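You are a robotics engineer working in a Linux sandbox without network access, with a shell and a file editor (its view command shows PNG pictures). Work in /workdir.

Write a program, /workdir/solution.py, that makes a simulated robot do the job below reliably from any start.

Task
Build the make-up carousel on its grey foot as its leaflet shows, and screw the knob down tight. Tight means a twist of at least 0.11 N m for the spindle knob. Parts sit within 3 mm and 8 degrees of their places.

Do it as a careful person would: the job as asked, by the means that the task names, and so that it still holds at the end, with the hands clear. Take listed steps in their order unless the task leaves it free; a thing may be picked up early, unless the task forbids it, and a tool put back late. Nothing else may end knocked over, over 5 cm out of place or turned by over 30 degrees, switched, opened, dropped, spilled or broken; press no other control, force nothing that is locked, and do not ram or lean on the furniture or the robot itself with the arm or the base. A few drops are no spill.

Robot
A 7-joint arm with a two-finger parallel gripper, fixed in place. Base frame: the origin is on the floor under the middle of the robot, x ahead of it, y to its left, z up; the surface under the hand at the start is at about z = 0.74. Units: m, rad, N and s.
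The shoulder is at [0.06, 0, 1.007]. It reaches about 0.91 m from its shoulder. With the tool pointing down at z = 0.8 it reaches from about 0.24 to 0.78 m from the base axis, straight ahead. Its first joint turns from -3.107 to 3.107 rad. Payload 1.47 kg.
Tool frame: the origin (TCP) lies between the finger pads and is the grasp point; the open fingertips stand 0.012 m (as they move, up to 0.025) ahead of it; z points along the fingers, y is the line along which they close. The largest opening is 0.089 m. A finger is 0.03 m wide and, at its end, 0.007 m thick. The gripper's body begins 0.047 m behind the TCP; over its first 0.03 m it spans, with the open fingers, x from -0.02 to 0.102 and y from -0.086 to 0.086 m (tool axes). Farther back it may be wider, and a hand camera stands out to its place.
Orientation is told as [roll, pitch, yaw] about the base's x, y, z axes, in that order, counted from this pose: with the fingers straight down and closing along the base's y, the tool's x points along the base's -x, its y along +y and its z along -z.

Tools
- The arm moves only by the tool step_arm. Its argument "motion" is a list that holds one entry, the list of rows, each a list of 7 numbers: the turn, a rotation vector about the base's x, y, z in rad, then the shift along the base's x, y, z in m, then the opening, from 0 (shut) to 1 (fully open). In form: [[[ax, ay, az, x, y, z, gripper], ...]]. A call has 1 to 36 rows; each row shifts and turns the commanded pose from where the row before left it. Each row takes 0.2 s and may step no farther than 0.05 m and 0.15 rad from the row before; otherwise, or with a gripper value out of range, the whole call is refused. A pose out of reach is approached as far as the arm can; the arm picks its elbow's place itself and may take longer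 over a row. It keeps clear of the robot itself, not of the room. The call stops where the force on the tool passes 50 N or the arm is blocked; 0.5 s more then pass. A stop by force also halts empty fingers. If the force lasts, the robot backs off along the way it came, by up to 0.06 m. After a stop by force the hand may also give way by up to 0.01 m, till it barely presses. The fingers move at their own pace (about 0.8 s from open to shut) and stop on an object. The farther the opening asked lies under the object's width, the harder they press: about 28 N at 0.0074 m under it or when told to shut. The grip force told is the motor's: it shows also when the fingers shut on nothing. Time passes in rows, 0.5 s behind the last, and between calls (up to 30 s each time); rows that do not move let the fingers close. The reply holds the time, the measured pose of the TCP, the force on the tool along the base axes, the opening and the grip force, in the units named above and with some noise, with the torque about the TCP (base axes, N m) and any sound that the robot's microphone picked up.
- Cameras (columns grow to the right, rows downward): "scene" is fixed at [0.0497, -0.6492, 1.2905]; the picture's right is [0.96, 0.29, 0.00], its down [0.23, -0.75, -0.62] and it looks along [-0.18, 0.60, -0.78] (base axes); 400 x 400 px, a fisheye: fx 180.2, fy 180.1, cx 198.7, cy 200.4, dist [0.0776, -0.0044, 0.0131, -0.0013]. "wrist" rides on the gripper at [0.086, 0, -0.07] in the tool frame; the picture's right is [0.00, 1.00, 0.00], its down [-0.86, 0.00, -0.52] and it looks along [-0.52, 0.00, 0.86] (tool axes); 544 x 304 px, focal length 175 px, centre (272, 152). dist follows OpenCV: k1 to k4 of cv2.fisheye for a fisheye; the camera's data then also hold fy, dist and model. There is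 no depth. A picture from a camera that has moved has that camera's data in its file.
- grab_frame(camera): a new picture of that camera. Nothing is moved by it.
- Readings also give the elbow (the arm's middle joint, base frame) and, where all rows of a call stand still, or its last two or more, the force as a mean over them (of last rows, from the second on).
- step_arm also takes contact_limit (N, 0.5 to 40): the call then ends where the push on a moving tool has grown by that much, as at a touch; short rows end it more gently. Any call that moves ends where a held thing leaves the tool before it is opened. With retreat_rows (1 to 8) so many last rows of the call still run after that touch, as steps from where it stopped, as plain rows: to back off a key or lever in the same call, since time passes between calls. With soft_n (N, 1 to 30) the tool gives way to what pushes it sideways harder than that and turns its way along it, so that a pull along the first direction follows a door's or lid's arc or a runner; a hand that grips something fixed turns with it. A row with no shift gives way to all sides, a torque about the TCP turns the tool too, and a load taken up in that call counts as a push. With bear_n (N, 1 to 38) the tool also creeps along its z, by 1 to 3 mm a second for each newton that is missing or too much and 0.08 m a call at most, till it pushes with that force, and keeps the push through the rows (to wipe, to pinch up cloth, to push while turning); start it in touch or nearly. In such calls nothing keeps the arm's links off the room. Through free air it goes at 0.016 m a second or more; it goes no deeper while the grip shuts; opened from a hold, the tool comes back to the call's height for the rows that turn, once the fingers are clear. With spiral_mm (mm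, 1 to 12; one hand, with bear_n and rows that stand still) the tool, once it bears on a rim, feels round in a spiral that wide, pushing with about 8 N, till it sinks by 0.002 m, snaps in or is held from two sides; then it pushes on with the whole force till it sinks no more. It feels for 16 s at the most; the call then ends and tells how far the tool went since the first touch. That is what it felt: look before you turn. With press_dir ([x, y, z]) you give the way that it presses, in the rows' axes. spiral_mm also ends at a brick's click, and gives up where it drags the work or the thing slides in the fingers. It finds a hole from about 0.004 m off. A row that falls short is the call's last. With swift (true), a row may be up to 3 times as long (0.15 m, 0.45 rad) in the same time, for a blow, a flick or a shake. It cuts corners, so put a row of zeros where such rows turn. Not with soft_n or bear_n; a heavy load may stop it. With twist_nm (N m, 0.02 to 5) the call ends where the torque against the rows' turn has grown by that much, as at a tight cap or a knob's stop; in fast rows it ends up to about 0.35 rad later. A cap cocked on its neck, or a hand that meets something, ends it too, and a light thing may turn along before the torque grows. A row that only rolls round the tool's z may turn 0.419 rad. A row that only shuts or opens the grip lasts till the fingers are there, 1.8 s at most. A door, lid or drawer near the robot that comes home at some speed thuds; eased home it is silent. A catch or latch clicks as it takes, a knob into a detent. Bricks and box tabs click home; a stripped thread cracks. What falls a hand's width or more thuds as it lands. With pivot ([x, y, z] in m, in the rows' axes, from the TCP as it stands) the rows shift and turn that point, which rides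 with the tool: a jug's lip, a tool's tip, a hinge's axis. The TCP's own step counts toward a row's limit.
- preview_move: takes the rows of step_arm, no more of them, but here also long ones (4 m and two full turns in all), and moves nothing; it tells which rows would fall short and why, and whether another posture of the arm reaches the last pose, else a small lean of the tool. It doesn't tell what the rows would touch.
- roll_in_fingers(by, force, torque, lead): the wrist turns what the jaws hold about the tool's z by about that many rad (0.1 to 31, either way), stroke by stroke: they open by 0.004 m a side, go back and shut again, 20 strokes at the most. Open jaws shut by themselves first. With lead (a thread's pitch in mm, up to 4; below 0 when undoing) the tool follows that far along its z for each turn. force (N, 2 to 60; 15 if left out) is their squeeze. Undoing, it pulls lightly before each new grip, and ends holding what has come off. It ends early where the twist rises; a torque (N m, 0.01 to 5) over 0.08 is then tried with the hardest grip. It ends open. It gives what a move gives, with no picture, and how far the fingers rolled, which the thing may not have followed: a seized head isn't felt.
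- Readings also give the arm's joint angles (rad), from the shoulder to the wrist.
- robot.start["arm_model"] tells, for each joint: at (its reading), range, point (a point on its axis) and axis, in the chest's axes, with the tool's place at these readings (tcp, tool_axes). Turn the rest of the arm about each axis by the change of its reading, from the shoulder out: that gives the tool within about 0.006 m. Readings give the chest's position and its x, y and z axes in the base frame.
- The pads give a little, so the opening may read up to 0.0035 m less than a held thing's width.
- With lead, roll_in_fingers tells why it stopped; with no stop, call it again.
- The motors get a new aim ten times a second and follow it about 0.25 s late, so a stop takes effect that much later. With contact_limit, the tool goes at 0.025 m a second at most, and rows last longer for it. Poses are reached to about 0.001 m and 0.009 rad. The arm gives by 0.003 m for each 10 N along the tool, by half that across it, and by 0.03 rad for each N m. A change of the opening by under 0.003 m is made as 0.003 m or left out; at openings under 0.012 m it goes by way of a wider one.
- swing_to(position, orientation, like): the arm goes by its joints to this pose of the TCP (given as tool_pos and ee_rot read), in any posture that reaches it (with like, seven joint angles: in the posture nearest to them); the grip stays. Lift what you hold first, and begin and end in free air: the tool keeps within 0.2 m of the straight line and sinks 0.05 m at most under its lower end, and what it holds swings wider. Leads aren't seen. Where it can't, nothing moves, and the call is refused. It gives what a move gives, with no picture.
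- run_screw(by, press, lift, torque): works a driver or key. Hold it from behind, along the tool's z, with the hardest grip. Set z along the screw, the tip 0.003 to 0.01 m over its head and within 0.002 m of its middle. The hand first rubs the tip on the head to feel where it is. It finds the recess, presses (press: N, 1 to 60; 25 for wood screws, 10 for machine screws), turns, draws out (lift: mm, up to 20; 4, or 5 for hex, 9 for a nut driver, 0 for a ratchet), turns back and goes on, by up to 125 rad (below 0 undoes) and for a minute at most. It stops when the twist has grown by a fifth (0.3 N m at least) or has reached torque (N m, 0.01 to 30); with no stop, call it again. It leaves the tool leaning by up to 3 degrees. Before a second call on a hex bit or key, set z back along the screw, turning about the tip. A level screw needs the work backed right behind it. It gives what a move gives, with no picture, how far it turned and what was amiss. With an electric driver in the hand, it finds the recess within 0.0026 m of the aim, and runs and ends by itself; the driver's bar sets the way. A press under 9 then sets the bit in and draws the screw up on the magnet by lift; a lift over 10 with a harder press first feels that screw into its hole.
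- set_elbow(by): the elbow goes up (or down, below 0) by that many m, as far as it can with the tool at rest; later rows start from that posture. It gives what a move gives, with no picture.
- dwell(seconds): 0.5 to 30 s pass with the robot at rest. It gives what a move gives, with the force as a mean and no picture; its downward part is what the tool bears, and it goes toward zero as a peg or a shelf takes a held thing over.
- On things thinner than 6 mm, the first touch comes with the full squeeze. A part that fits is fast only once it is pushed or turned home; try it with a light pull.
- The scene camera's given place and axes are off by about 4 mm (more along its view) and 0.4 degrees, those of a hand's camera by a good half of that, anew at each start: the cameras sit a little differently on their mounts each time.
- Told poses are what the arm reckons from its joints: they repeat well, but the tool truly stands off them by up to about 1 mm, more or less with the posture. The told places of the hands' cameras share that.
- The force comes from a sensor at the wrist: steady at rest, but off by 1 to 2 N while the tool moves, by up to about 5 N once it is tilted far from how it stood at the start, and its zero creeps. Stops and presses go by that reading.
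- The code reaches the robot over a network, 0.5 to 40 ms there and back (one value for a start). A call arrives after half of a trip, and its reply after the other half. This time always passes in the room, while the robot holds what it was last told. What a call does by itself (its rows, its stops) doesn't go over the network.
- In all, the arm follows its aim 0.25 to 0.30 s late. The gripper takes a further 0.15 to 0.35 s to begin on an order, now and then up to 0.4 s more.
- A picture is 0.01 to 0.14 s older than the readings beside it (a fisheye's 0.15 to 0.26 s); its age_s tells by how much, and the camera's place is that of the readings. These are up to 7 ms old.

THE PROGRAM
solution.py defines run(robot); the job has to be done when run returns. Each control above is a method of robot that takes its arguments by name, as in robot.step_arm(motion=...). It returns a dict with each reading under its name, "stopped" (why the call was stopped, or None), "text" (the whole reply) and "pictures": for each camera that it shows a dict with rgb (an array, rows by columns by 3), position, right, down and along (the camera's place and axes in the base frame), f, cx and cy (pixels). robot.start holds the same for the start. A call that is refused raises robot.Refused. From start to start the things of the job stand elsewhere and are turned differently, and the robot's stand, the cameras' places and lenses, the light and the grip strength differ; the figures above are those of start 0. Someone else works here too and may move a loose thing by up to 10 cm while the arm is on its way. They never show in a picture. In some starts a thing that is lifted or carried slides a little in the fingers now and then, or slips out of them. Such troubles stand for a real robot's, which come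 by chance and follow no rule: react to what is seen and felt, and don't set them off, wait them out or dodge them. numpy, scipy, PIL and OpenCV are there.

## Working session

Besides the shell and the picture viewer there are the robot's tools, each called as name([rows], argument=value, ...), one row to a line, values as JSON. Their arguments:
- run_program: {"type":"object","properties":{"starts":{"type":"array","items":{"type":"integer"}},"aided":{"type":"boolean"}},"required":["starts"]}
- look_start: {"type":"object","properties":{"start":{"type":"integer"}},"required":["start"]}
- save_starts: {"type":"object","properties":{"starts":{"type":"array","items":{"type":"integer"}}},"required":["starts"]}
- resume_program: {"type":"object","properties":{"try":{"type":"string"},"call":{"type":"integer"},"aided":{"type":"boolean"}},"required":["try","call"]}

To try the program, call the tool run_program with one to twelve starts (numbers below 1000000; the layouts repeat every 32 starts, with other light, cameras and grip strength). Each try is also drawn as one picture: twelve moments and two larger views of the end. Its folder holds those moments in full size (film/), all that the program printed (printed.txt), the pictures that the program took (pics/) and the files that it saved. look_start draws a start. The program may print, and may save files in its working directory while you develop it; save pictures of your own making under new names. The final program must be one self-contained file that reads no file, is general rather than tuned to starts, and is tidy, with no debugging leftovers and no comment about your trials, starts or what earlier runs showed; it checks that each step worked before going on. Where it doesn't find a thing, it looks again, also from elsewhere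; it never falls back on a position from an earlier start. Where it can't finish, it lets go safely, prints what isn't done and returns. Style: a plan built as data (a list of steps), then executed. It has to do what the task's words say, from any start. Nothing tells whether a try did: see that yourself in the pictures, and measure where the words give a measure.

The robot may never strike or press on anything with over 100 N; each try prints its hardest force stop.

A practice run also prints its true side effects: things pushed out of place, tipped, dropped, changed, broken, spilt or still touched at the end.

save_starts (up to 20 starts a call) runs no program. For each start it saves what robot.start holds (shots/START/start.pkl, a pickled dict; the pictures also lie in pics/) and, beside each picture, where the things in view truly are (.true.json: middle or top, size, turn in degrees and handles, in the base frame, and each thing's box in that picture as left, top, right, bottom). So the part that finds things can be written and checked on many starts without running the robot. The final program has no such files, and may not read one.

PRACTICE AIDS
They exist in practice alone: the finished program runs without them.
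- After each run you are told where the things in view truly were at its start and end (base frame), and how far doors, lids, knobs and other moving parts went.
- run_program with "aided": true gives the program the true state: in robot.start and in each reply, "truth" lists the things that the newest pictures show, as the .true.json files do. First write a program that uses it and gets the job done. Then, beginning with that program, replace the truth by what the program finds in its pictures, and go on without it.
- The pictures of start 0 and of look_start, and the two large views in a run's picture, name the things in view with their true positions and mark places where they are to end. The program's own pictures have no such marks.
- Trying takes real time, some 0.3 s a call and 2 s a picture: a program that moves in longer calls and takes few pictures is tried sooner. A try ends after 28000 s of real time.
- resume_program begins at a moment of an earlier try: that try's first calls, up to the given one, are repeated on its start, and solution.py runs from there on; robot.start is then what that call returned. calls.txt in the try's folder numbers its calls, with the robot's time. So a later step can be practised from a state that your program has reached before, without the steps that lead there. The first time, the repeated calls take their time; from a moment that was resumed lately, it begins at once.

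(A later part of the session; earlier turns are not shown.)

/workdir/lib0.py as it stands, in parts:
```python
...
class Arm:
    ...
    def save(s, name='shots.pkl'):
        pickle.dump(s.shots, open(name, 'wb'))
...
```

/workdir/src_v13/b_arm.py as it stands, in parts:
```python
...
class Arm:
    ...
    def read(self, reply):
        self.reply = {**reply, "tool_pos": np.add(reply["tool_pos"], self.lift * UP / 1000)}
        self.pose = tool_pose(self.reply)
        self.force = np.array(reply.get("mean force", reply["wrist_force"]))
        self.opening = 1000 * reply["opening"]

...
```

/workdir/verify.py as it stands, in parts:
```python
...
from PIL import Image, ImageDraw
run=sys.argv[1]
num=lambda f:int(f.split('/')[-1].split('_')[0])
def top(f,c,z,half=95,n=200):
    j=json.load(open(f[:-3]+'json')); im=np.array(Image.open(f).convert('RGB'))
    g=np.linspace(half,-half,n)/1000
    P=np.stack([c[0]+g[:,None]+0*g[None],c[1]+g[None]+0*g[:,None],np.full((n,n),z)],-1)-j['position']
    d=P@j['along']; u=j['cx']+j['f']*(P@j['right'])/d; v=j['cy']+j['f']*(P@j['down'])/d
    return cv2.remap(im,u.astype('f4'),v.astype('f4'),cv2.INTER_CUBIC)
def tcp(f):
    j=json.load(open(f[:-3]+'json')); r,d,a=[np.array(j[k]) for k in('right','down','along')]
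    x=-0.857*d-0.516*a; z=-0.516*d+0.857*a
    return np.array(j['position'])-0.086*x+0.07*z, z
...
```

View /workdir/v/a.png

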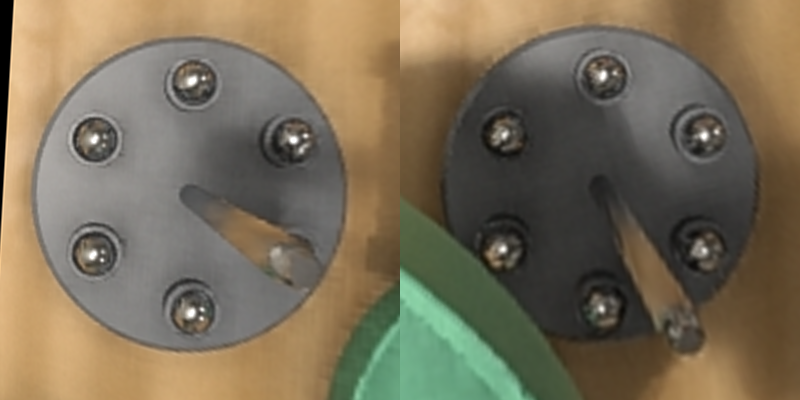

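run_program(starts=[2040,2041,2042,2043,2044,2045,2046,2047,2048,2049,2050,2051])

```text
start 2040: the program ran to its end; ended at 1317 s after 698 calls; force stops 0; side effects: none; picture: runs/078_start2040/film.png
truly, at the start (base frame, m): carousel foot middle [0.452, -0.182, 0.812], turned 91.0 degrees; turntable dish middle [0.321, 0.027, 0.752], turned -87.0 degrees; grooved column middle [0.26, -0.549, 0.785], turned 6.0 degrees; dish divider middle [0.548, -0.329, 0.775], turned 171.0 degrees; dish divider middle [0.542, -0.368, 0.775], turned 171.0 degrees; dish divider middle [0.536, -0.408, 0.775], turned 171.0 degrees; dish divider middle [0.53, -0.447, 0.775], turned 171.0 degrees; cup deck middle [0.522, 0.054, 0.748], turned -83.0 degrees; brush cup middle [0.33, -0.177, 0.762], turned -56.0 degrees; brush cup middle [0.339, -0.109, 0.762], turned -113.0 degrees; brush cup middle [0.638, -0.46, 0.762], turned -78.0 degrees; brush cup middle [0.416, -0.5, 0.762], turned 177.0 degrees; bearing ball middle [0.214, -0.448, 0.748], turned 142.0 degrees; spindle collar middle [0.441, -0.554, 0.745], turned -176.0 degrees; spindle knob middle [0.242, -0.173, 0.753], turned -60.0 degrees; ball block middle [0.26, -0.37, 0.746], turned -90.0 degrees
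truly, at the end (base frame, m): turntable dish middle [0.453, -0.182, 0.78], turned -113.0 degrees; dish divider middle [0.495, -0.165, 0.802], turned 23.0 degrees; dish divider middle [0.469, -0.224, 0.802], turned -68.0 degrees; dish divider middle [0.41, -0.199, 0.802], turned -158.0 degrees; cup deck middle [0.453, -0.183, 0.865], turned -158.0 degrees; brush cup middle [0.435, -0.223, 0.864], turned 25.0 degrees; brush cup middle [0.412, -0.165, 0.864], turned 138.0 degrees; brush cup middle [0.493, -0.2, 0.864], turned -56.0 degrees; brush cup middle [0.469, -0.142, 0.864], turned -52.0 degrees; spindle collar middle [0.452, -0.182, 0.868], turned -93.0 degrees; spindle knob middle [0.452, -0.182, 0.888], turned -34.0 degrees; carousel leaflet middle [0.753, -0.151, 0.873], turned -94.0 degrees; divider block middle [0.539, -0.388, 0.748], turned -99.0 degrees; ball block middle [0.26, -0.37, 0.746], turned -90.0 degrees
the knob is tight at 0.18 N m

start 2041: the program ran to its end; ended at 1415 s after 756 calls; force stops 0; side effects: none; picture: runs/078_start2041/film.png
truly, at the start (base frame, m): carousel foot middle [0.172, 0.458, 0.812], turned 2.0 degrees; turntable dish middle [-0.03, 0.371, 0.752], turned 9.0 degrees; grooved column middle [0.173, 0.581, 0.785], turned -111.0 degrees; dish divider middle [0.33, 0.557, 0.775], turned -88.0 degrees; dish divider middle [0.37, 0.558, 0.775], turned -88.0 degrees; dish divider middle [0.41, 0.56, 0.775], turned -88.0 degrees; dish divider middle [0.45, 0.561, 0.775], turned -88.0 degrees; cup deck middle [-0.02, 0.564, 0.748], turned 0.0 degrees; brush cup middle [0.186, 0.307, 0.762], turned -68.0 degrees; brush cup middle [0.544, 0.511, 0.762], turned -32.0 degrees; brush cup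 middle [0.356, 0.454, 0.762], turned -58.0 degrees; brush cup middle [0.513, 0.693, 0.762], turned 69.0 degrees; bearing ball middle [0.273, 0.563, 0.748], turned -29.0 degrees; bearing ball middle [0.291, 0.426, 0.748], turned 70.0 degrees; spindle collar middle [0.421, 0.433, 0.745], turned 173.0 degrees; spindle knob middle [0.364, 0.393, 0.753], turned 83.0 degrees
truly, at the end (base frame, m): turntable dish middle [0.172, 0.459, 0.78], turned -15.0 degrees; dish divider middle [0.213, 0.479, 0.802], turned 27.0 degrees; dish divider middle [0.192, 0.418, 0.802], turned -64.0 degrees; cup deck middle [0.172, 0.459, 0.865], turned -64.0 degrees; brush cup middle [0.158, 0.417, 0.864], turned -39.0 degrees; brush cup middle [0.214, 0.445, 0.864], turned -127.0 degrees; brush cup middle [0.131, 0.473, 0.864], turned 45.0 degrees; brush cup middle [0.187, 0.501, 0.864], turned 53.0 degrees; spindle collar middle [0.172, 0.458, 0.868], turned -116.0 degrees; spindle knob middle [0.172, 0.458, 0.888], turned 80.0 degrees; carousel leaflet middle [0.223, 0.748, 0.873], turned 1.0 degrees; divider block middle [0.39, 0.559, 0.748], turned 2.0 degrees; ball block middle [0.37, 0.31, 0.746], turned 0.0 degrees
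deck onto the column: stopped in row 5: the held thing left the tool; the commanded pose is now the measured one
the knob is tight at 0.24 N m

start 2042: the program ran to its end; ended at 1284 s after 677 calls; force stops 0; side effects: none; picture: runs/078_start2042/film.png
truly, at the start (base frame, m): carousel foot middle [0.42, -0.18, 0.812], turned -90.0 degrees; turntable dish middle [0.331, 0.036, 0.752], turned -90.0 degrees; grooved column middle [0.556, -0.541, 0.785], turned 83.0 degrees; dish divider middle [0.548, -0.334, 0.775], turned 170.0 degrees; dish divider middle [0.542, -0.374, 0.775], turned 170.0 degrees; dish divider middle [0.535, -0.413, 0.775], turned 170.0 degrees; dish divider middle [0.528, -0.453, 0.775], turned 170.0 degrees; cup deck middle [0.531, 0.038, 0.748], turned -86.0 degrees; brush cup middle [0.436, -0.288, 0.762], turned -81.0 degrees; brush cup middle [0.312, -0.1, 0.762], turned -88.0 degrees; brush cup middle [0.33, -0.571, 0.762], turned -127.0 degrees; brush cup middle [0.379, -0.413, 0.762], turned 178.0 degrees; bearing ball middle [0.546, -0.2, 0.748], turned 59.0 degrees; bearing ball middle [0.323, -0.285, 0.748], turned -173.0 degrees; bearing ball middle [0.315, -0.238, 0.748], turned -61.0 degrees; bearing ball middle [0.476, -0.546, 0.748], turned 36.0 degrees
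truly, at the end (base frame, m): turntable dish middle [0.42, -0.18, 0.78], turned -135.0 degrees; dish divider middle [0.464, -0.166, 0.802], turned 18.0 degrees; dish divider middle [0.435, -0.223, 0.802], turned -71.0 degrees; dish divider middle [0.377, -0.195, 0.802], turned -160.0 degrees; cup deck middle [0.42, -0.179, 0.865], turned -161.0 degrees; brush cup middle [0.38, -0.16, 0.864], turned -29.0 degrees; brush cup middle [0.46, -0.199, 0.864], turned 142.0 degrees; brush cup middle [0.44, -0.14, 0.864], turned -5.0 degrees; brush cup middle [0.4, -0.219, 0.864], turned 138.0 degrees; spindle collar middle [0.42, -0.18, 0.868], turned -99.0 degrees; spindle knob middle [0.42, -0.18, 0.888], turned 54.0 degrees; carousel leaflet middle [0.725, -0.232, 0.873], turned -90.0 degrees; divider block middle [0.538, -0.393, 0.748], turned -100.0 degrees; ball block middle [0.26, -0.37, 0.746], turned -90.0 degrees
the knob is tight at 0.18 N m

start 2043: the program ran to its end; ended at 1280 s after 697 calls; force stops 0; side effects: none; picture: runs/078_start2043/film.png
truly, at the start (base frame, m): carousel foot middle [0.22, 0.562, 0.812], turned -94.0 degrees; turntable dish middle [0.012, 0.414, 0.752], turned -2.0 degrees; grooved column middle [0.546, 0.73, 0.785], turned 42.0 degrees; dish divider middle [0.381, 0.618, 0.775], turned -89.0 degrees; dish divider middle [0.421, 0.618, 0.775], turned -89.0 degrees; dish divider middle [0.461, 0.619, 0.775], turned -89.0 degrees; dish divider middle [0.501, 0.62, 0.775], turned -89.0 degrees; cup deck middle [0.035, 0.607, 0.748], turned -98.0 degrees; brush cup middle [0.417, 0.418, 0.762], turned 42.0 degrees; brush cup middle [0.501, 0.428, 0.762], turned -69.0 degrees; brush cup middle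 [0.297, 0.677, 0.762], turned -178.0 degrees; brush cup middle [0.562, 0.506, 0.762], turned 149.0 degrees; bearing ball middle [0.451, 0.484, 0.748], turned 142.0 degrees; bearing ball middle [0.216, 0.395, 0.748], turned 169.0 degrees; bearing ball middle [0.162, 0.431, 0.748], turned -150.0 degrees; bearing ball middle [0.373, 0.513, 0.748], turned 29.0 degrees
truly, at the end (base frame, m): turntable dish middle [0.22, 0.562, 0.78], turned -22.0 degrees; dish divider middle [0.197, 0.602, 0.802], turned 120.0 degrees; dish divider middle [0.26, 0.586, 0.802], turned 31.0 degrees; cup deck middle [0.219, 0.562, 0.865], turned -149.0 degrees; brush cup middle [0.209, 0.519, 0.864], turned 77.0 degrees; brush cup middle [0.177, 0.572, 0.864], turned 55.0 degrees; brush cup middle [0.261, 0.551, 0.864], turned 179.0 degrees; brush cup middle [0.23, 0.605, 0.864], turned -177.0 degrees; spindle collar middle [0.22, 0.562, 0.868], turned -92.0 degrees; spindle knob middle [0.22, 0.562, 0.888], turned 122.0 degrees; carousel leaflet middle [0.266, 0.84, 0.873], turned -8.0 degrees; divider block middle [0.44, 0.618, 0.748], turned 1.0 degrees; ball block middle [0.42, 0.36, 0.746], turned 0.0 degrees
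the knob is tight at 0.18 N m

start 2044: the program ran to its end; ended at 1190 s after 645 calls; force stops 0; side effects: none; picture: runs/078_start2044/film.png
truly, at the start (base frame, m): carousel foot middle [0.168, 0.519, 0.812], turned -94.0 degrees; turntable dish middle [-0.031, 0.436, 0.752], turned 2.0 degrees; grooved column middle [0.334, 0.506, 0.785], turned -35.0 degrees; dish divider middle [0.336, 0.616, 0.775], turned -92.0 degrees; dish divider middle [0.376, 0.614, 0.775], turned -92.0 degrees; dish divider middle [0.416, 0.613, 0.775], turned -92.0 degrees; dish divider middle [0.456, 0.612, 0.775], turned -92.0 degrees; cup deck middle [-0.038, 0.63, 0.748], turned -179.0 degrees; brush cup middle [0.333, 0.42, 0.762], turned 64.0 degrees; brush cup middle [0.417, 0.439, 0.762], turned -131.0 degrees; brush cup middle [0.253, 0.643, 0.762], turned -70.0 degrees; brush cup middle [0.514, 0.516, 0.762], turned 122.0 degrees; bearing ball middle [0.271, 0.572, 0.748], turned 139.0 degrees; bearing ball middle [0.533, 0.598, 0.748], turned 61.0 degrees; bearing ball middle [0.21, 0.365, 0.748], turned 165.0 degrees; bearing ball middle [0.459, 0.528, 0.748], turned -8.0 degrees
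truly, at the end (base frame, m): turntable dish middle [0.168, 0.52, 0.78], turned -18.0 degrees; dish divider middle [0.147, 0.561, 0.802], turned 117.0 degrees; dish divider middle [0.209, 0.54, 0.802], turned 26.0 degrees; cup deck middle [0.168, 0.519, 0.865], turned 116.0 degrees; brush cup middle [0.126, 0.534, 0.864], turned 162.0 degrees; brush cup middle [0.154, 0.478, 0.864], turned -89.0 degrees; brush cup middle [0.21, 0.506, 0.864], turned -105.0 degrees; brush cup middle [0.182, 0.561, 0.864], turned 140.0 degrees; spindle collar middle [0.168, 0.519, 0.868], turned 4.0 degrees; spindle knob middle [0.168, 0.519, 0.888], turned 53.0 degrees; divider block middle [0.396, 0.614, 0.748], turned -2.0 degrees; carousel leaflet middle [0.249, 0.847, 0.873], turned -6.0 degrees; ball block middle [0.37, 0.36, 0.746], turned 0.0 degrees
the knob is tight at 0.18 N m

start 2045: the program ran to its end; ended at 1565 s after 810 calls; force stops 0; side effects: none; picture: runs/078_start2045/film.png
truly, at the start (base frame, m): carousel foot middle [0.535, 0.162, 0.812], turned -50.0 degrees; turntable dish middle [0.326, 0.25, 0.752], turned 157.0 degrees; grooved column middle [0.682, -0.054, 0.785], turned 141.0 degrees; dish divider middle [0.701, 0.121, 0.775], turned -134.0 degrees; cup deck middle [0.475, 0.382, 0.748], turned -47.0 degrees; brush cup middle [0.694, -0.221, 0.762], turned -104.0 degrees; brush cup middle [0.822, -0.14, 0.762], turned 174.0 degrees; brush cup middle [0.738, 0.205, 0.762], turned -39.0 degrees; bearing ball middle [0.45, 0.078, 0.748], turned -161.0 degrees; bearing ball middle [0.721, -0.015, 0.748], turned -125.0 degrees; bearing ball middle [0.613, -0.009, 0.748], turned 145.0 degrees; bearing ball middle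 [0.657, 0.041, 0.748], turned -20.0 degrees; bearing ball middle [0.753, -0.051, 0.748], turned -10.0 degrees; bearing ball middle [0.452, 0.017, 0.748], turned 180.0 degrees; spindle collar middle [0.645, 0.263, 0.745], turned 138.0 degrees; spindle knob middle [0.579, 0.295, 0.753], turned 100.0 degrees
truly, at the end (base frame, m): carousel foot middle [0.535, 0.163, 0.812], turned -50.0 degrees; turntable dish middle [0.535, 0.163, 0.78], turned 137.0 degrees; grooved column middle [0.535, 0.163, 0.817], turned 163.0 degrees; dish divider middle [0.55, 0.206, 0.802], turned 70.0 degrees; dish divider middle [0.492, 0.178, 0.802], turned 160.0 degrees; dish divider middle [0.521, 0.12, 0.802], turned -109.0 degrees; cup deck middle [0.535, 0.163, 0.865], turned -19.0 degrees; brush cup middle [0.575, 0.182, 0.864], turned 79.0 degrees; brush cup middle [0.516, 0.202, 0.864], turned -153.0 degrees; brush cup middle [0.554, 0.123, 0.864], turned 125.0 degrees; brush cup middle [0.495, 0.144, 0.864], turned 123.0 degrees; spindle collar middle [0.535, 0.163, 0.868], turned -105.0 degrees; spindle knob middle [0.535, 0.163, 0.888], turned 45.0 degrees; divider block middle [0.745, 0.08, 0.748], turned -44.0 degrees; ball block middle [0.587, -0.078, 0.746], turned -45.0 degrees; carousel leaflet middle [0.808, 0.351, 0.873], turned -40.0 degrees
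the knob is tight at 0.19 N m
cup 4 into its hole: the cup is not in its seat
cup 4 into its hole: the cup is not where it was

start 2046: the program ran to its end; ended at 1205 s after 659 calls; force stops 0; side effects: none; picture: runs/078_start2046/film.png
truly, at the start (base frame, m): carousel foot middle [0.213, 0.453, 0.812], turned -1.0 degrees; turntable dish middle [-0.022, 0.385, 0.752], turned 5.0 degrees; grooved column middle [0.344, 0.441, 0.785], turned -2.0 degrees; dish divider middle [0.344, 0.56, 0.775], turned -90.0 degrees; dish divider middle [0.384, 0.56, 0.775], turned -90.0 degrees; dish divider middle [0.424, 0.56, 0.775], turned -90.0 degrees; dish divider middle [0.464, 0.56, 0.775], turned -90.0 degrees; cup deck middle [0.024, 0.571, 0.748], turned 5.0 degrees; brush cup middle [0.14, 0.619, 0.762], turned -104.0 degrees; brush cup middle [0.127, 0.326, 0.762], turned -103.0 degrees; brush cup middle [0.551, 0.415, 0.762], turned -86.0 degrees; brush cup middle [0.452, 0.686, 0.762], turned -170.0 degrees; bearing ball middle [0.548, 0.463, 0.748], turned -6.0 degrees; bearing ball middle [0.498, 0.43, 0.748], turned -53.0 degrees; bearing ball middle [0.451, 0.452, 0.748], turned 111.0 degrees; bearing ball middle [0.546, 0.299, 0.748], turned -96.0 degrees
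truly, at the end (base frame, m): turntable dish middle [0.214, 0.453, 0.78], turned -23.0 degrees; dish divider middle [0.19, 0.492, 0.802], turned 120.0 degrees; dish divider middle [0.254, 0.477, 0.802], turned 30.0 degrees; dish divider middle [0.175, 0.43, 0.802], turned -149.0 degrees; cup deck middle [0.214, 0.453, 0.865], turned -59.0 degrees; brush cup middle [0.225, 0.496, 0.864], turned 87.0 degrees; brush cup middle [0.204, 0.41, 0.864], turned -134.0 degrees; brush cup middle [0.171, 0.464, 0.864], turned 34.0 degrees; brush cup middle [0.257, 0.443, 0.864], turned 120.0 degrees; spindle collar middle [0.214, 0.453, 0.868], turned 17.0 degrees; spindle knob middle [0.214, 0.453, 0.888], turned 102.0 degrees; ball block middle [0.37, 0.31, 0.746], turned 0.0 degrees; divider block middle [0.404, 0.56, 0.748], turned 0.0 degrees; carousel leaflet middle [0.156, 0.773, 0.873], turned -1.0 degrees
the knob is tight at 0.16 N m

start 2047: the program ran to its end; ended at 1236 s after 670 calls; force stops 0; side effects: none; picture: runs/078_start2047/film.png
truly, at the start (base frame, m): carousel foot middle [0.28, 0.47, 0.812], turned 0.0 degrees; turntable dish middle [0.077, 0.344, 0.752], turned -95.0 degrees; grooved column middle [0.717, 0.477, 0.785], turned 169.0 degrees; dish divider middle [0.442, 0.567, 0.775], turned -91.0 degrees; dish divider middle [0.482, 0.566, 0.775], turned -91.0 degrees; dish divider middle [0.522, 0.565, 0.775], turned -91.0 degrees; dish divider middle [0.562, 0.564, 0.775], turned -91.0 degrees; cup deck middle [0.109, 0.554, 0.748], turned 4.0 degrees; brush cup middle [0.53, 0.468, 0.762], turned -29.0 degrees; brush cup middle [0.287, 0.293, 0.762], turned 79.0 degrees; brush cup middle [0.608, 0.663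, 0.762], turned 178.0 degrees; brush cup middle [0.648, 0.541, 0.762], turned 2.0 degrees; bearing ball middle [0.49, 0.396, 0.748], turned -59.0 degrees; bearing ball middle [0.329, 0.574, 0.748], turned -134.0 degrees; bearing ball middle [0.381, 0.545, 0.748], turned 89.0 degrees; bearing ball middle [0.418, 0.373, 0.748], turned 114.0 degrees
truly, at the end (base frame, m): turntable dish middle [0.28, 0.47, 0.78], turned -105.0 degrees; dish divider middle [0.262, 0.512, 0.802], turned 113.0 degrees; dish divider middle [0.322, 0.489, 0.802], turned 25.0 degrees; cup deck middle [0.28, 0.47, 0.865], turned 24.0 degrees; brush cup middle [0.239, 0.485, 0.864], turned 88.0 degrees; brush cup middle [0.264, 0.428, 0.864], turned 105.0 degrees; brush cup middle [0.296, 0.51, 0.864], turned -81.0 degrees; brush cup middle [0.321, 0.453, 0.864], turned -63.0 degrees; spindle collar middle [0.28, 0.47, 0.868], turned -110.0 degrees; spindle knob middle [0.28, 0.47, 0.888], turned -103.0 degrees; divider block middle [0.502, 0.565, 0.748], turned -1.0 degrees; ball block middle [0.47, 0.31, 0.746], turned 0.0 degrees; carousel leaflet middle [0.198, 0.792, 0.873], turned -15.0 degrees
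the knob is tight at 0.18 N m

start 2048: the program ran to its end; ended at 1525 s after 830 calls; force stops 0; side effects: none; picture: runs/078_start2048/film.png
truly, at the start (base frame, m): carousel foot middle [0.451, -0.114, 0.812], turned -179.0 degrees; turntable dish middle [0.329, 0.072, 0.752], turned -173.0 degrees; grooved column middle [0.469, -0.54, 0.785], turned 91.0 degrees; dish divider middle [0.515, -0.335, 0.775], turned -180.0 degrees; dish divider middle [0.515, -0.375, 0.775], turned -180.0 degrees; dish divider middle [0.515, -0.415, 0.775], turned -180.0 degrees; dish divider middle [0.515, -0.455, 0.775], turned -180.0 degrees; cup deck middle [0.519, 0.053, 0.748], turned -92.0 degrees; brush cup middle [0.445, -0.262, 0.762], turned -164.0 degrees; brush cup middle [0.286, -0.587, 0.762], turned 48.0 degrees; brush cup middle [0.554, -0.221, 0.762], turned 180.0 degrees; brush cup middle [0.421, -0.358, 0.762], turned -134.0 degrees; bearing ball middle [0.294, -0.1, 0.748], turned -92.0 degrees; bearing ball middle [0.389, -0.462, 0.748], turned -108.0 degrees; bearing ball middle [0.29, -0.155, 0.748], turned -34.0 degrees; bearing ball middle [0.368, -0.405, 0.748], turned 172.0 degrees
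truly, at the end (base frame, m): carousel foot middle [0.452, -0.115, 0.812], turned -179.0 degrees; turntable dish middle [0.452, -0.115, 0.78], turned 172.0 degrees; grooved column middle [0.451, -0.115, 0.817], turned 119.0 degrees; dish divider middle [0.491, -0.092, 0.802], turned 30.0 degrees; dish divider middle [0.429, -0.075, 0.802], turned 119.0 degrees; dish divider middle [0.412, -0.136, 0.802], turned -151.0 degrees; cup deck middle [0.451, -0.115, 0.865], turned -151.0 degrees; brush cup middle [0.493, -0.127, 0.864], turned 62.0 degrees; brush cup middle [0.409, -0.103, 0.864], turned 108.0 degrees; brush cup middle [0.439, -0.157, 0.864], turned 133.0 degrees; brush cup middle [0.463, -0.073, 0.864], turned -14.0 degrees; spindle collar middle [0.451, -0.115, 0.868], turned -84.0 degrees; spindle knob middle [0.452, -0.115, 0.888], turned 20.0 degrees; carousel leaflet middle [0.736, -0.101, 0.873], turned -86.0 degrees; divider block middle [0.515, -0.395, 0.748], turned -90.0 degrees
the knob is tight at 0.31 N m
cup 4 into its hole: stopped in row 4: the held thing left the tool; the commanded pose is now the measured one

start 2049: the program ran to its end; ended at 1332 s after 737 calls; force stops 0; side effects: none; picture: runs/078_start2049/film.png
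truly, at the start (base frame, m): carousel foot middle [0.476, -0.125, 0.812], turned 177.0 degrees; turntable dish middle [0.329, 0.084, 0.752], turned -96.0 degrees; grooved column middle [0.332, -0.39, 0.785], turned 163.0 degrees; dish divider middle [0.515, -0.285, 0.775], turned -180.0 degrees; dish divider middle [0.515, -0.325, 0.775], turned -180.0 degrees; dish divider middle [0.515, -0.365, 0.775], turned -180.0 degrees; dish divider middle [0.515, -0.405, 0.775], turned -180.0 degrees; cup deck middle [0.538, 0.072, 0.748], turned -89.0 degrees; brush cup middle [0.325, -0.071, 0.762], turned 3.0 degrees; brush cup middle [0.342, -0.301, 0.762], turned -125.0 degrees; brush cup middle [0.42, -0.324, 0.762], turned 84.0 degrees; brush cup middle [0.285, -0.575, 0.762], turned 122.0 degrees; bearing ball middle [0.313, -0.117, 0.748], turned 133.0 degrees; bearing ball middle [0.362, -0.134, 0.748], turned -63.0 degrees; bearing ball middle [0.423, -0.227, 0.748], turned -90.0 degrees; bearing ball middle [0.568, -0.229, 0.748], turned -122.0 degrees
truly, at the end (base frame, m): turntable dish middle [0.475, -0.071, 0.78], turned -114.0 degrees; dish divider middle [0.508, -0.041, 0.802], turned 43.0 degrees; dish divider middle [0.506, -0.105, 0.802], turned -47.0 degrees; dish divider middle [0.441, -0.102, 0.802], turned -138.0 degrees; cup deck middle [0.475, -0.072, 0.865], turned -137.0 degrees; brush cup middle [0.519, -0.073, 0.864], turned 136.0 degrees; brush cup middle [0.477, -0.027, 0.864], turned -171.0 degrees; brush cup middle [0.431, -0.07, 0.864], turned 129.0 degrees; brush cup middle [0.474, -0.116, 0.864], turned 118.0 degrees; spindle collar middle [0.475, -0.071, 0.868], turned -158.0 degrees; spindle knob middle [0.475, -0.072,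 0.888], turned 2.0 degrees; carousel leaflet middle [0.744, -0.122, 0.873], turned -96.0 degrees; divider block middle [0.515, -0.345, 0.748], turned -90.0 degrees
find the parts: the foot is not where it was
the knob is tight at 0.17 N m

start 2050: the program ran to its end; ended at 1294 s after 689 calls; force stops 0; side effects: none; picture: runs/078_start2050/film.png
truly, at the start (base frame, m): carousel foot middle [0.521, 0.416, 0.812], turned -86.0 degrees; turntable dish middle [0.414, 0.611, 0.752], turned -93.0 degrees; grooved column middle [0.47, 0.104, 0.785], turned -179.0 degrees; dish divider middle [0.615, 0.295, 0.775], turned 174.0 degrees; dish divider middle [0.611, 0.255, 0.775], turned 174.0 degrees; dish divider middle [0.606, 0.215, 0.775], turned 174.0 degrees; dish divider middle [0.602, 0.175, 0.775], turned 174.0 degrees; cup deck middle [0.641, 0.607, 0.748], turned -178.0 degrees; brush cup middle [0.535, 0.038, 0.762], turned -159.0 degrees; brush cup middle [0.721, 0.085, 0.762], turned -66.0 degrees; brush cup middle [0.45, 0.291, 0.762], turned -66.0 degrees; brush cup middle [0.423, 0.174, 0.762], turned -159.0 degrees; bearing ball middle [0.35, 0.043, 0.748], turned 90.0 degrees; bearing ball middle [0.372, 0.478, 0.748], turned 95.0 degrees; spindle collar middle [0.41, 0.354, 0.745], turned -108.0 degrees; spindle knob middle [0.67, 0.493, 0.753], turned -70.0 degrees
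truly, at the end (base frame, m): turntable dish middle [0.521, 0.417, 0.78], turned -89.0 degrees; grooved column middle [0.521, 0.416, 0.817], turned -176.0 degrees; dish divider middle [0.518, 0.462, 0.802], turned 94.0 degrees; dish divider middle [0.567, 0.419, 0.802], turned 3.0 degrees; dish divider middle [0.475, 0.413, 0.802], turned -176.0 degrees; cup deck middle [0.521, 0.416, 0.865], turned 94.0 degrees; brush cup middle [0.491, 0.383, 0.864], turned -111.0 degrees; brush cup middle [0.554, 0.387, 0.864], turned -90.0 degrees; brush cup middle [0.549, 0.449, 0.864], turned 57.0 degrees; brush cup middle [0.487, 0.445, 0.864], turned 132.0 degrees; spindle collar middle [0.521, 0.416, 0.868], turned 121.0 degrees; spindle knob middle [0.521, 0.417, 0.888], turned 32.0 degrees; divider block middle [0.608, 0.235, 0.748], turned -96.0 degrees; ball block middle [0.36, 0.23, 0.746], turned -90.0 degrees; carousel leaflet middle [0.848, 0.357, 0.873], turned -94.0 degrees
the knob is tight at 0.17 N m

start 2051: the program ran to its end; ended at 1272 s after 677 calls; force stops 0; side effects: none; picture: runs/078_start2051/film.png
truly, at the start (base frame, m): carousel foot middle [0.166, 0.51, 0.812], turned 162.0 degrees; turntable dish middle [-0.05, 0.376, 0.752], turned -10.0 degrees; grooved column middle [0.138, 0.366, 0.785], turned -105.0 degrees; dish divider middle [0.351, 0.583, 0.775], turned -103.0 degrees; dish divider middle [0.39, 0.575, 0.775], turned -103.0 degrees; dish divider middle [0.429, 0.566, 0.775], turned -103.0 degrees; dish divider middle [0.468, 0.557, 0.775], turned -103.0 degrees; cup deck middle [-0.038, 0.568, 0.748], turned 2.0 degrees; brush cup middle [0.107, 0.292, 0.762], turned -110.0 degrees; brush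 cup middle [0.619, 0.402, 0.762], turned -56.0 degrees; brush cup middle [0.271, 0.373, 0.762], turned -145.0 degrees; brush cup middle [0.577, 0.478, 0.762], turned 114.0 degrees; bearing ball middle [0.456, 0.365, 0.748], turned 161.0 degrees; bearing ball middle [0.294, 0.494, 0.748], turned -37.0 degrees; bearing ball middle [0.487, 0.416, 0.748], turned -83.0 degrees; bearing ball middle [0.301, 0.448, 0.748], turned 1.0 degrees
truly, at the end (base frame, m): turntable dish middle [0.166, 0.511, 0.78], turned -33.0 degrees; dish divider middle [0.146, 0.552, 0.802], turned 116.0 degrees; dish divider middle [0.207, 0.532, 0.802], turned 25.0 degrees; cup deck middle [0.166, 0.511, 0.865], turned 27.0 degrees; brush cup middle [0.153, 0.47, 0.864], turned -110.0 degrees; brush cup middle [0.208, 0.497, 0.864], turned 76.0 degrees; brush cup middle [0.124, 0.525, 0.864], turned -46.0 degrees; brush cup middle [0.18, 0.553, 0.864], turned 152.0 degrees; spindle collar middle [0.165, 0.511, 0.868], turned -96.0 degrees; spindle knob middle [0.166, 0.511, 0.888], turned 4.0 degrees; carousel leaflet middle [0.213, 0.782, 0.873], turned 8.0 degrees; divider block middle [0.41, 0.57, 0.748], turned -13.0 degrees; ball block middle [0.37, 0.31, 0.746], turned 0.0 degrees
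the knob is tight at 0.18 N m
```

```bash
cd /workdir; rm -f v/a.png; python verify.py 078 2040:.452:-.182 2041:.172:.458 2042:.42:-.18 2043:.22:.562 2044:.168:.519 2045:.535:.163 2046:.214:.453 2047:.28:.47 2048:.452:-.115 2049:.475:-.071 2050:.521:.416 2051:.166:.511; ls v/a.png
```

```text
v/a.png
```

View /workdir/v/a.png

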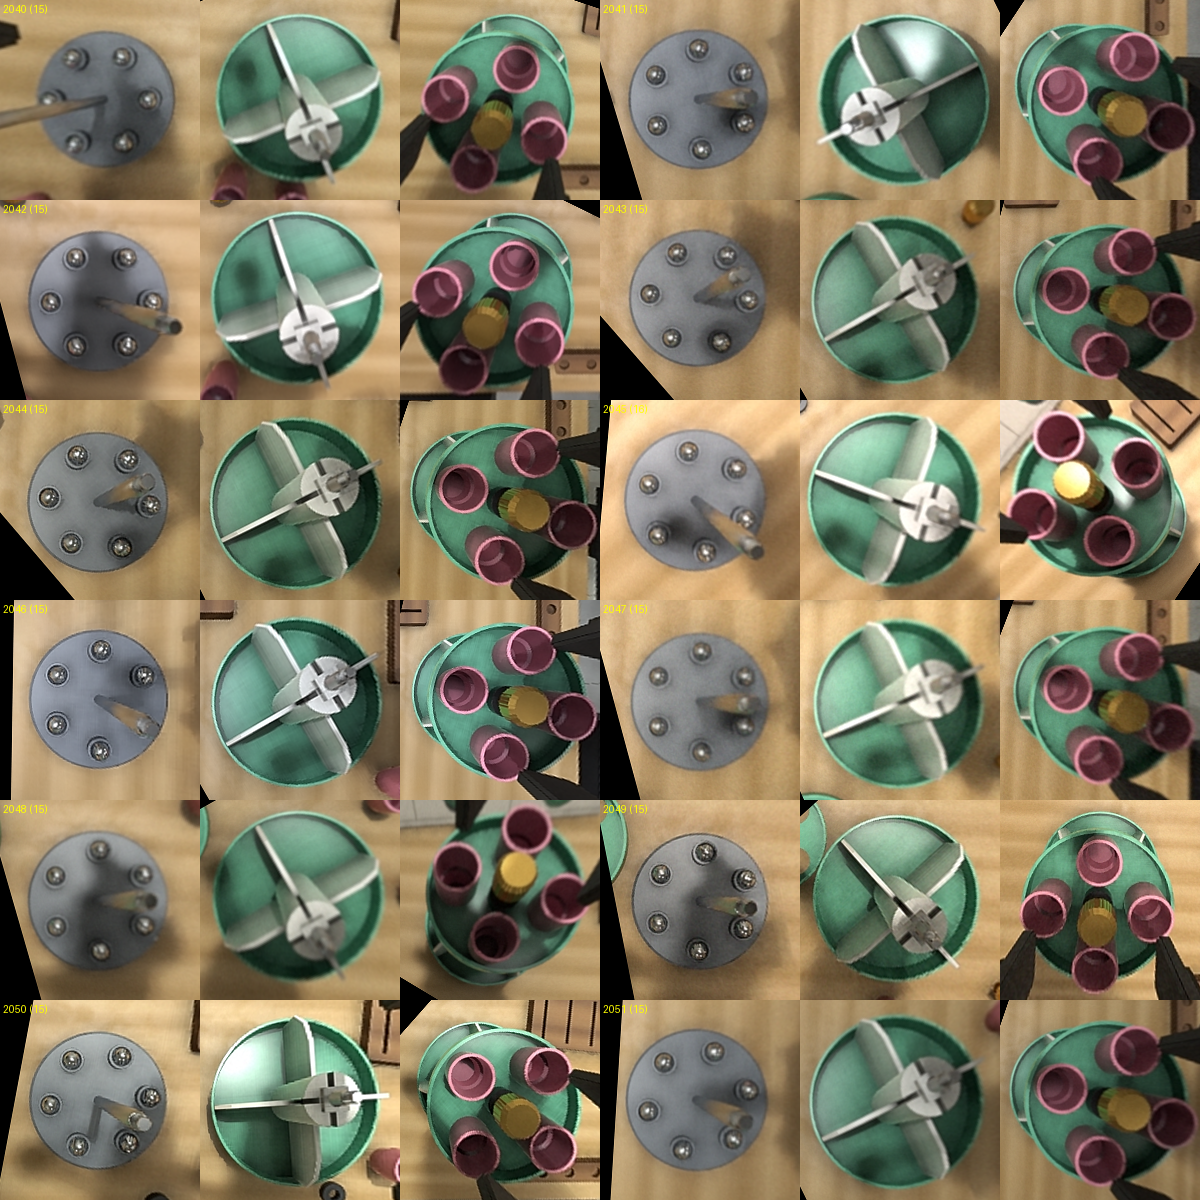

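```bash
cd /workdir && python - <<'EOF'
import sys,glob,json,numpy as np
from PIL import Image, ImageDraw
src=open('verify.py').read().split('rows=[]')[0].replace('run=sys.argv[1]','')
exec(src)
W=Image.new('RGB',(1200,800)); k=0
for s,c in ((2040,(.452,-.182)),(2043,(.22,.562)),(2046,(.214,.453)),(2051,(.166,.511))):
    c=np.array(c); fs=sorted(glob.glob(f'runs/078_start{s}/pics/*_wrist.png'),key=num); T=[tcp(f) for f in fs]
    # ball releases: views with the tool low over a seat; then the views that follow the last one
    low=[i for i,(p,z) in enumerate(T) if p[2]<0.83 and 0.035<np.linalg.norm(p[:2]-c)<0.07]
    after=[f for f,(p,z) in list(zip(fs,T))[low[-1]+1:] if np.linalg.norm(p[:2]-c)<0.13][:3]
    for i,f in enumerate(after):
        t=Image.fromarray(top(f,c,0.76,85)); ImageDraw.Draw(t).text((2,2),f'{s} {num(f)}',fill='yellow'); W.paste(t,(600*(k%2)+200*i,200*(k//2)))
    k+=1
c=np.array([.535,.163]); fs=sorted(glob.glob('runs/078_start2045/pics/*_wrist.png'),key=num); T=[tcp(f) for f in fs]
over=[i for i,(p,z) in enumerate(T) if z[2]<-0.99 and abs(p[2]-0.94)<0.004 and np.linalg.norm(p[:2]-c)<0.005]
sel=[f for f,(p,z) in list(zip(fs,T))[over[-3]:] if p[2]<1.06 and np.linalg.norm(p[:2]-c)<0.16]
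print(len(sel),[num(f) for f in sel])
for i,f in enumerate(sel[:12]):
    t=Image.fromarray(top(f,c,0.86,115)); ImageDraw.Draw(t).text((2,2),f'2045 {num(f)}',fill='yellow'); W.paste(t,(200*(i%6),400+200*(i//6)))
W.save('v/b.png')
EOF
```

```text
20 [684, 699, 702, 712, 717, 721, 725, 731, 735, 739, 779, 781, 787, 791, 795, 834, 836, 861, 864, 873]
```

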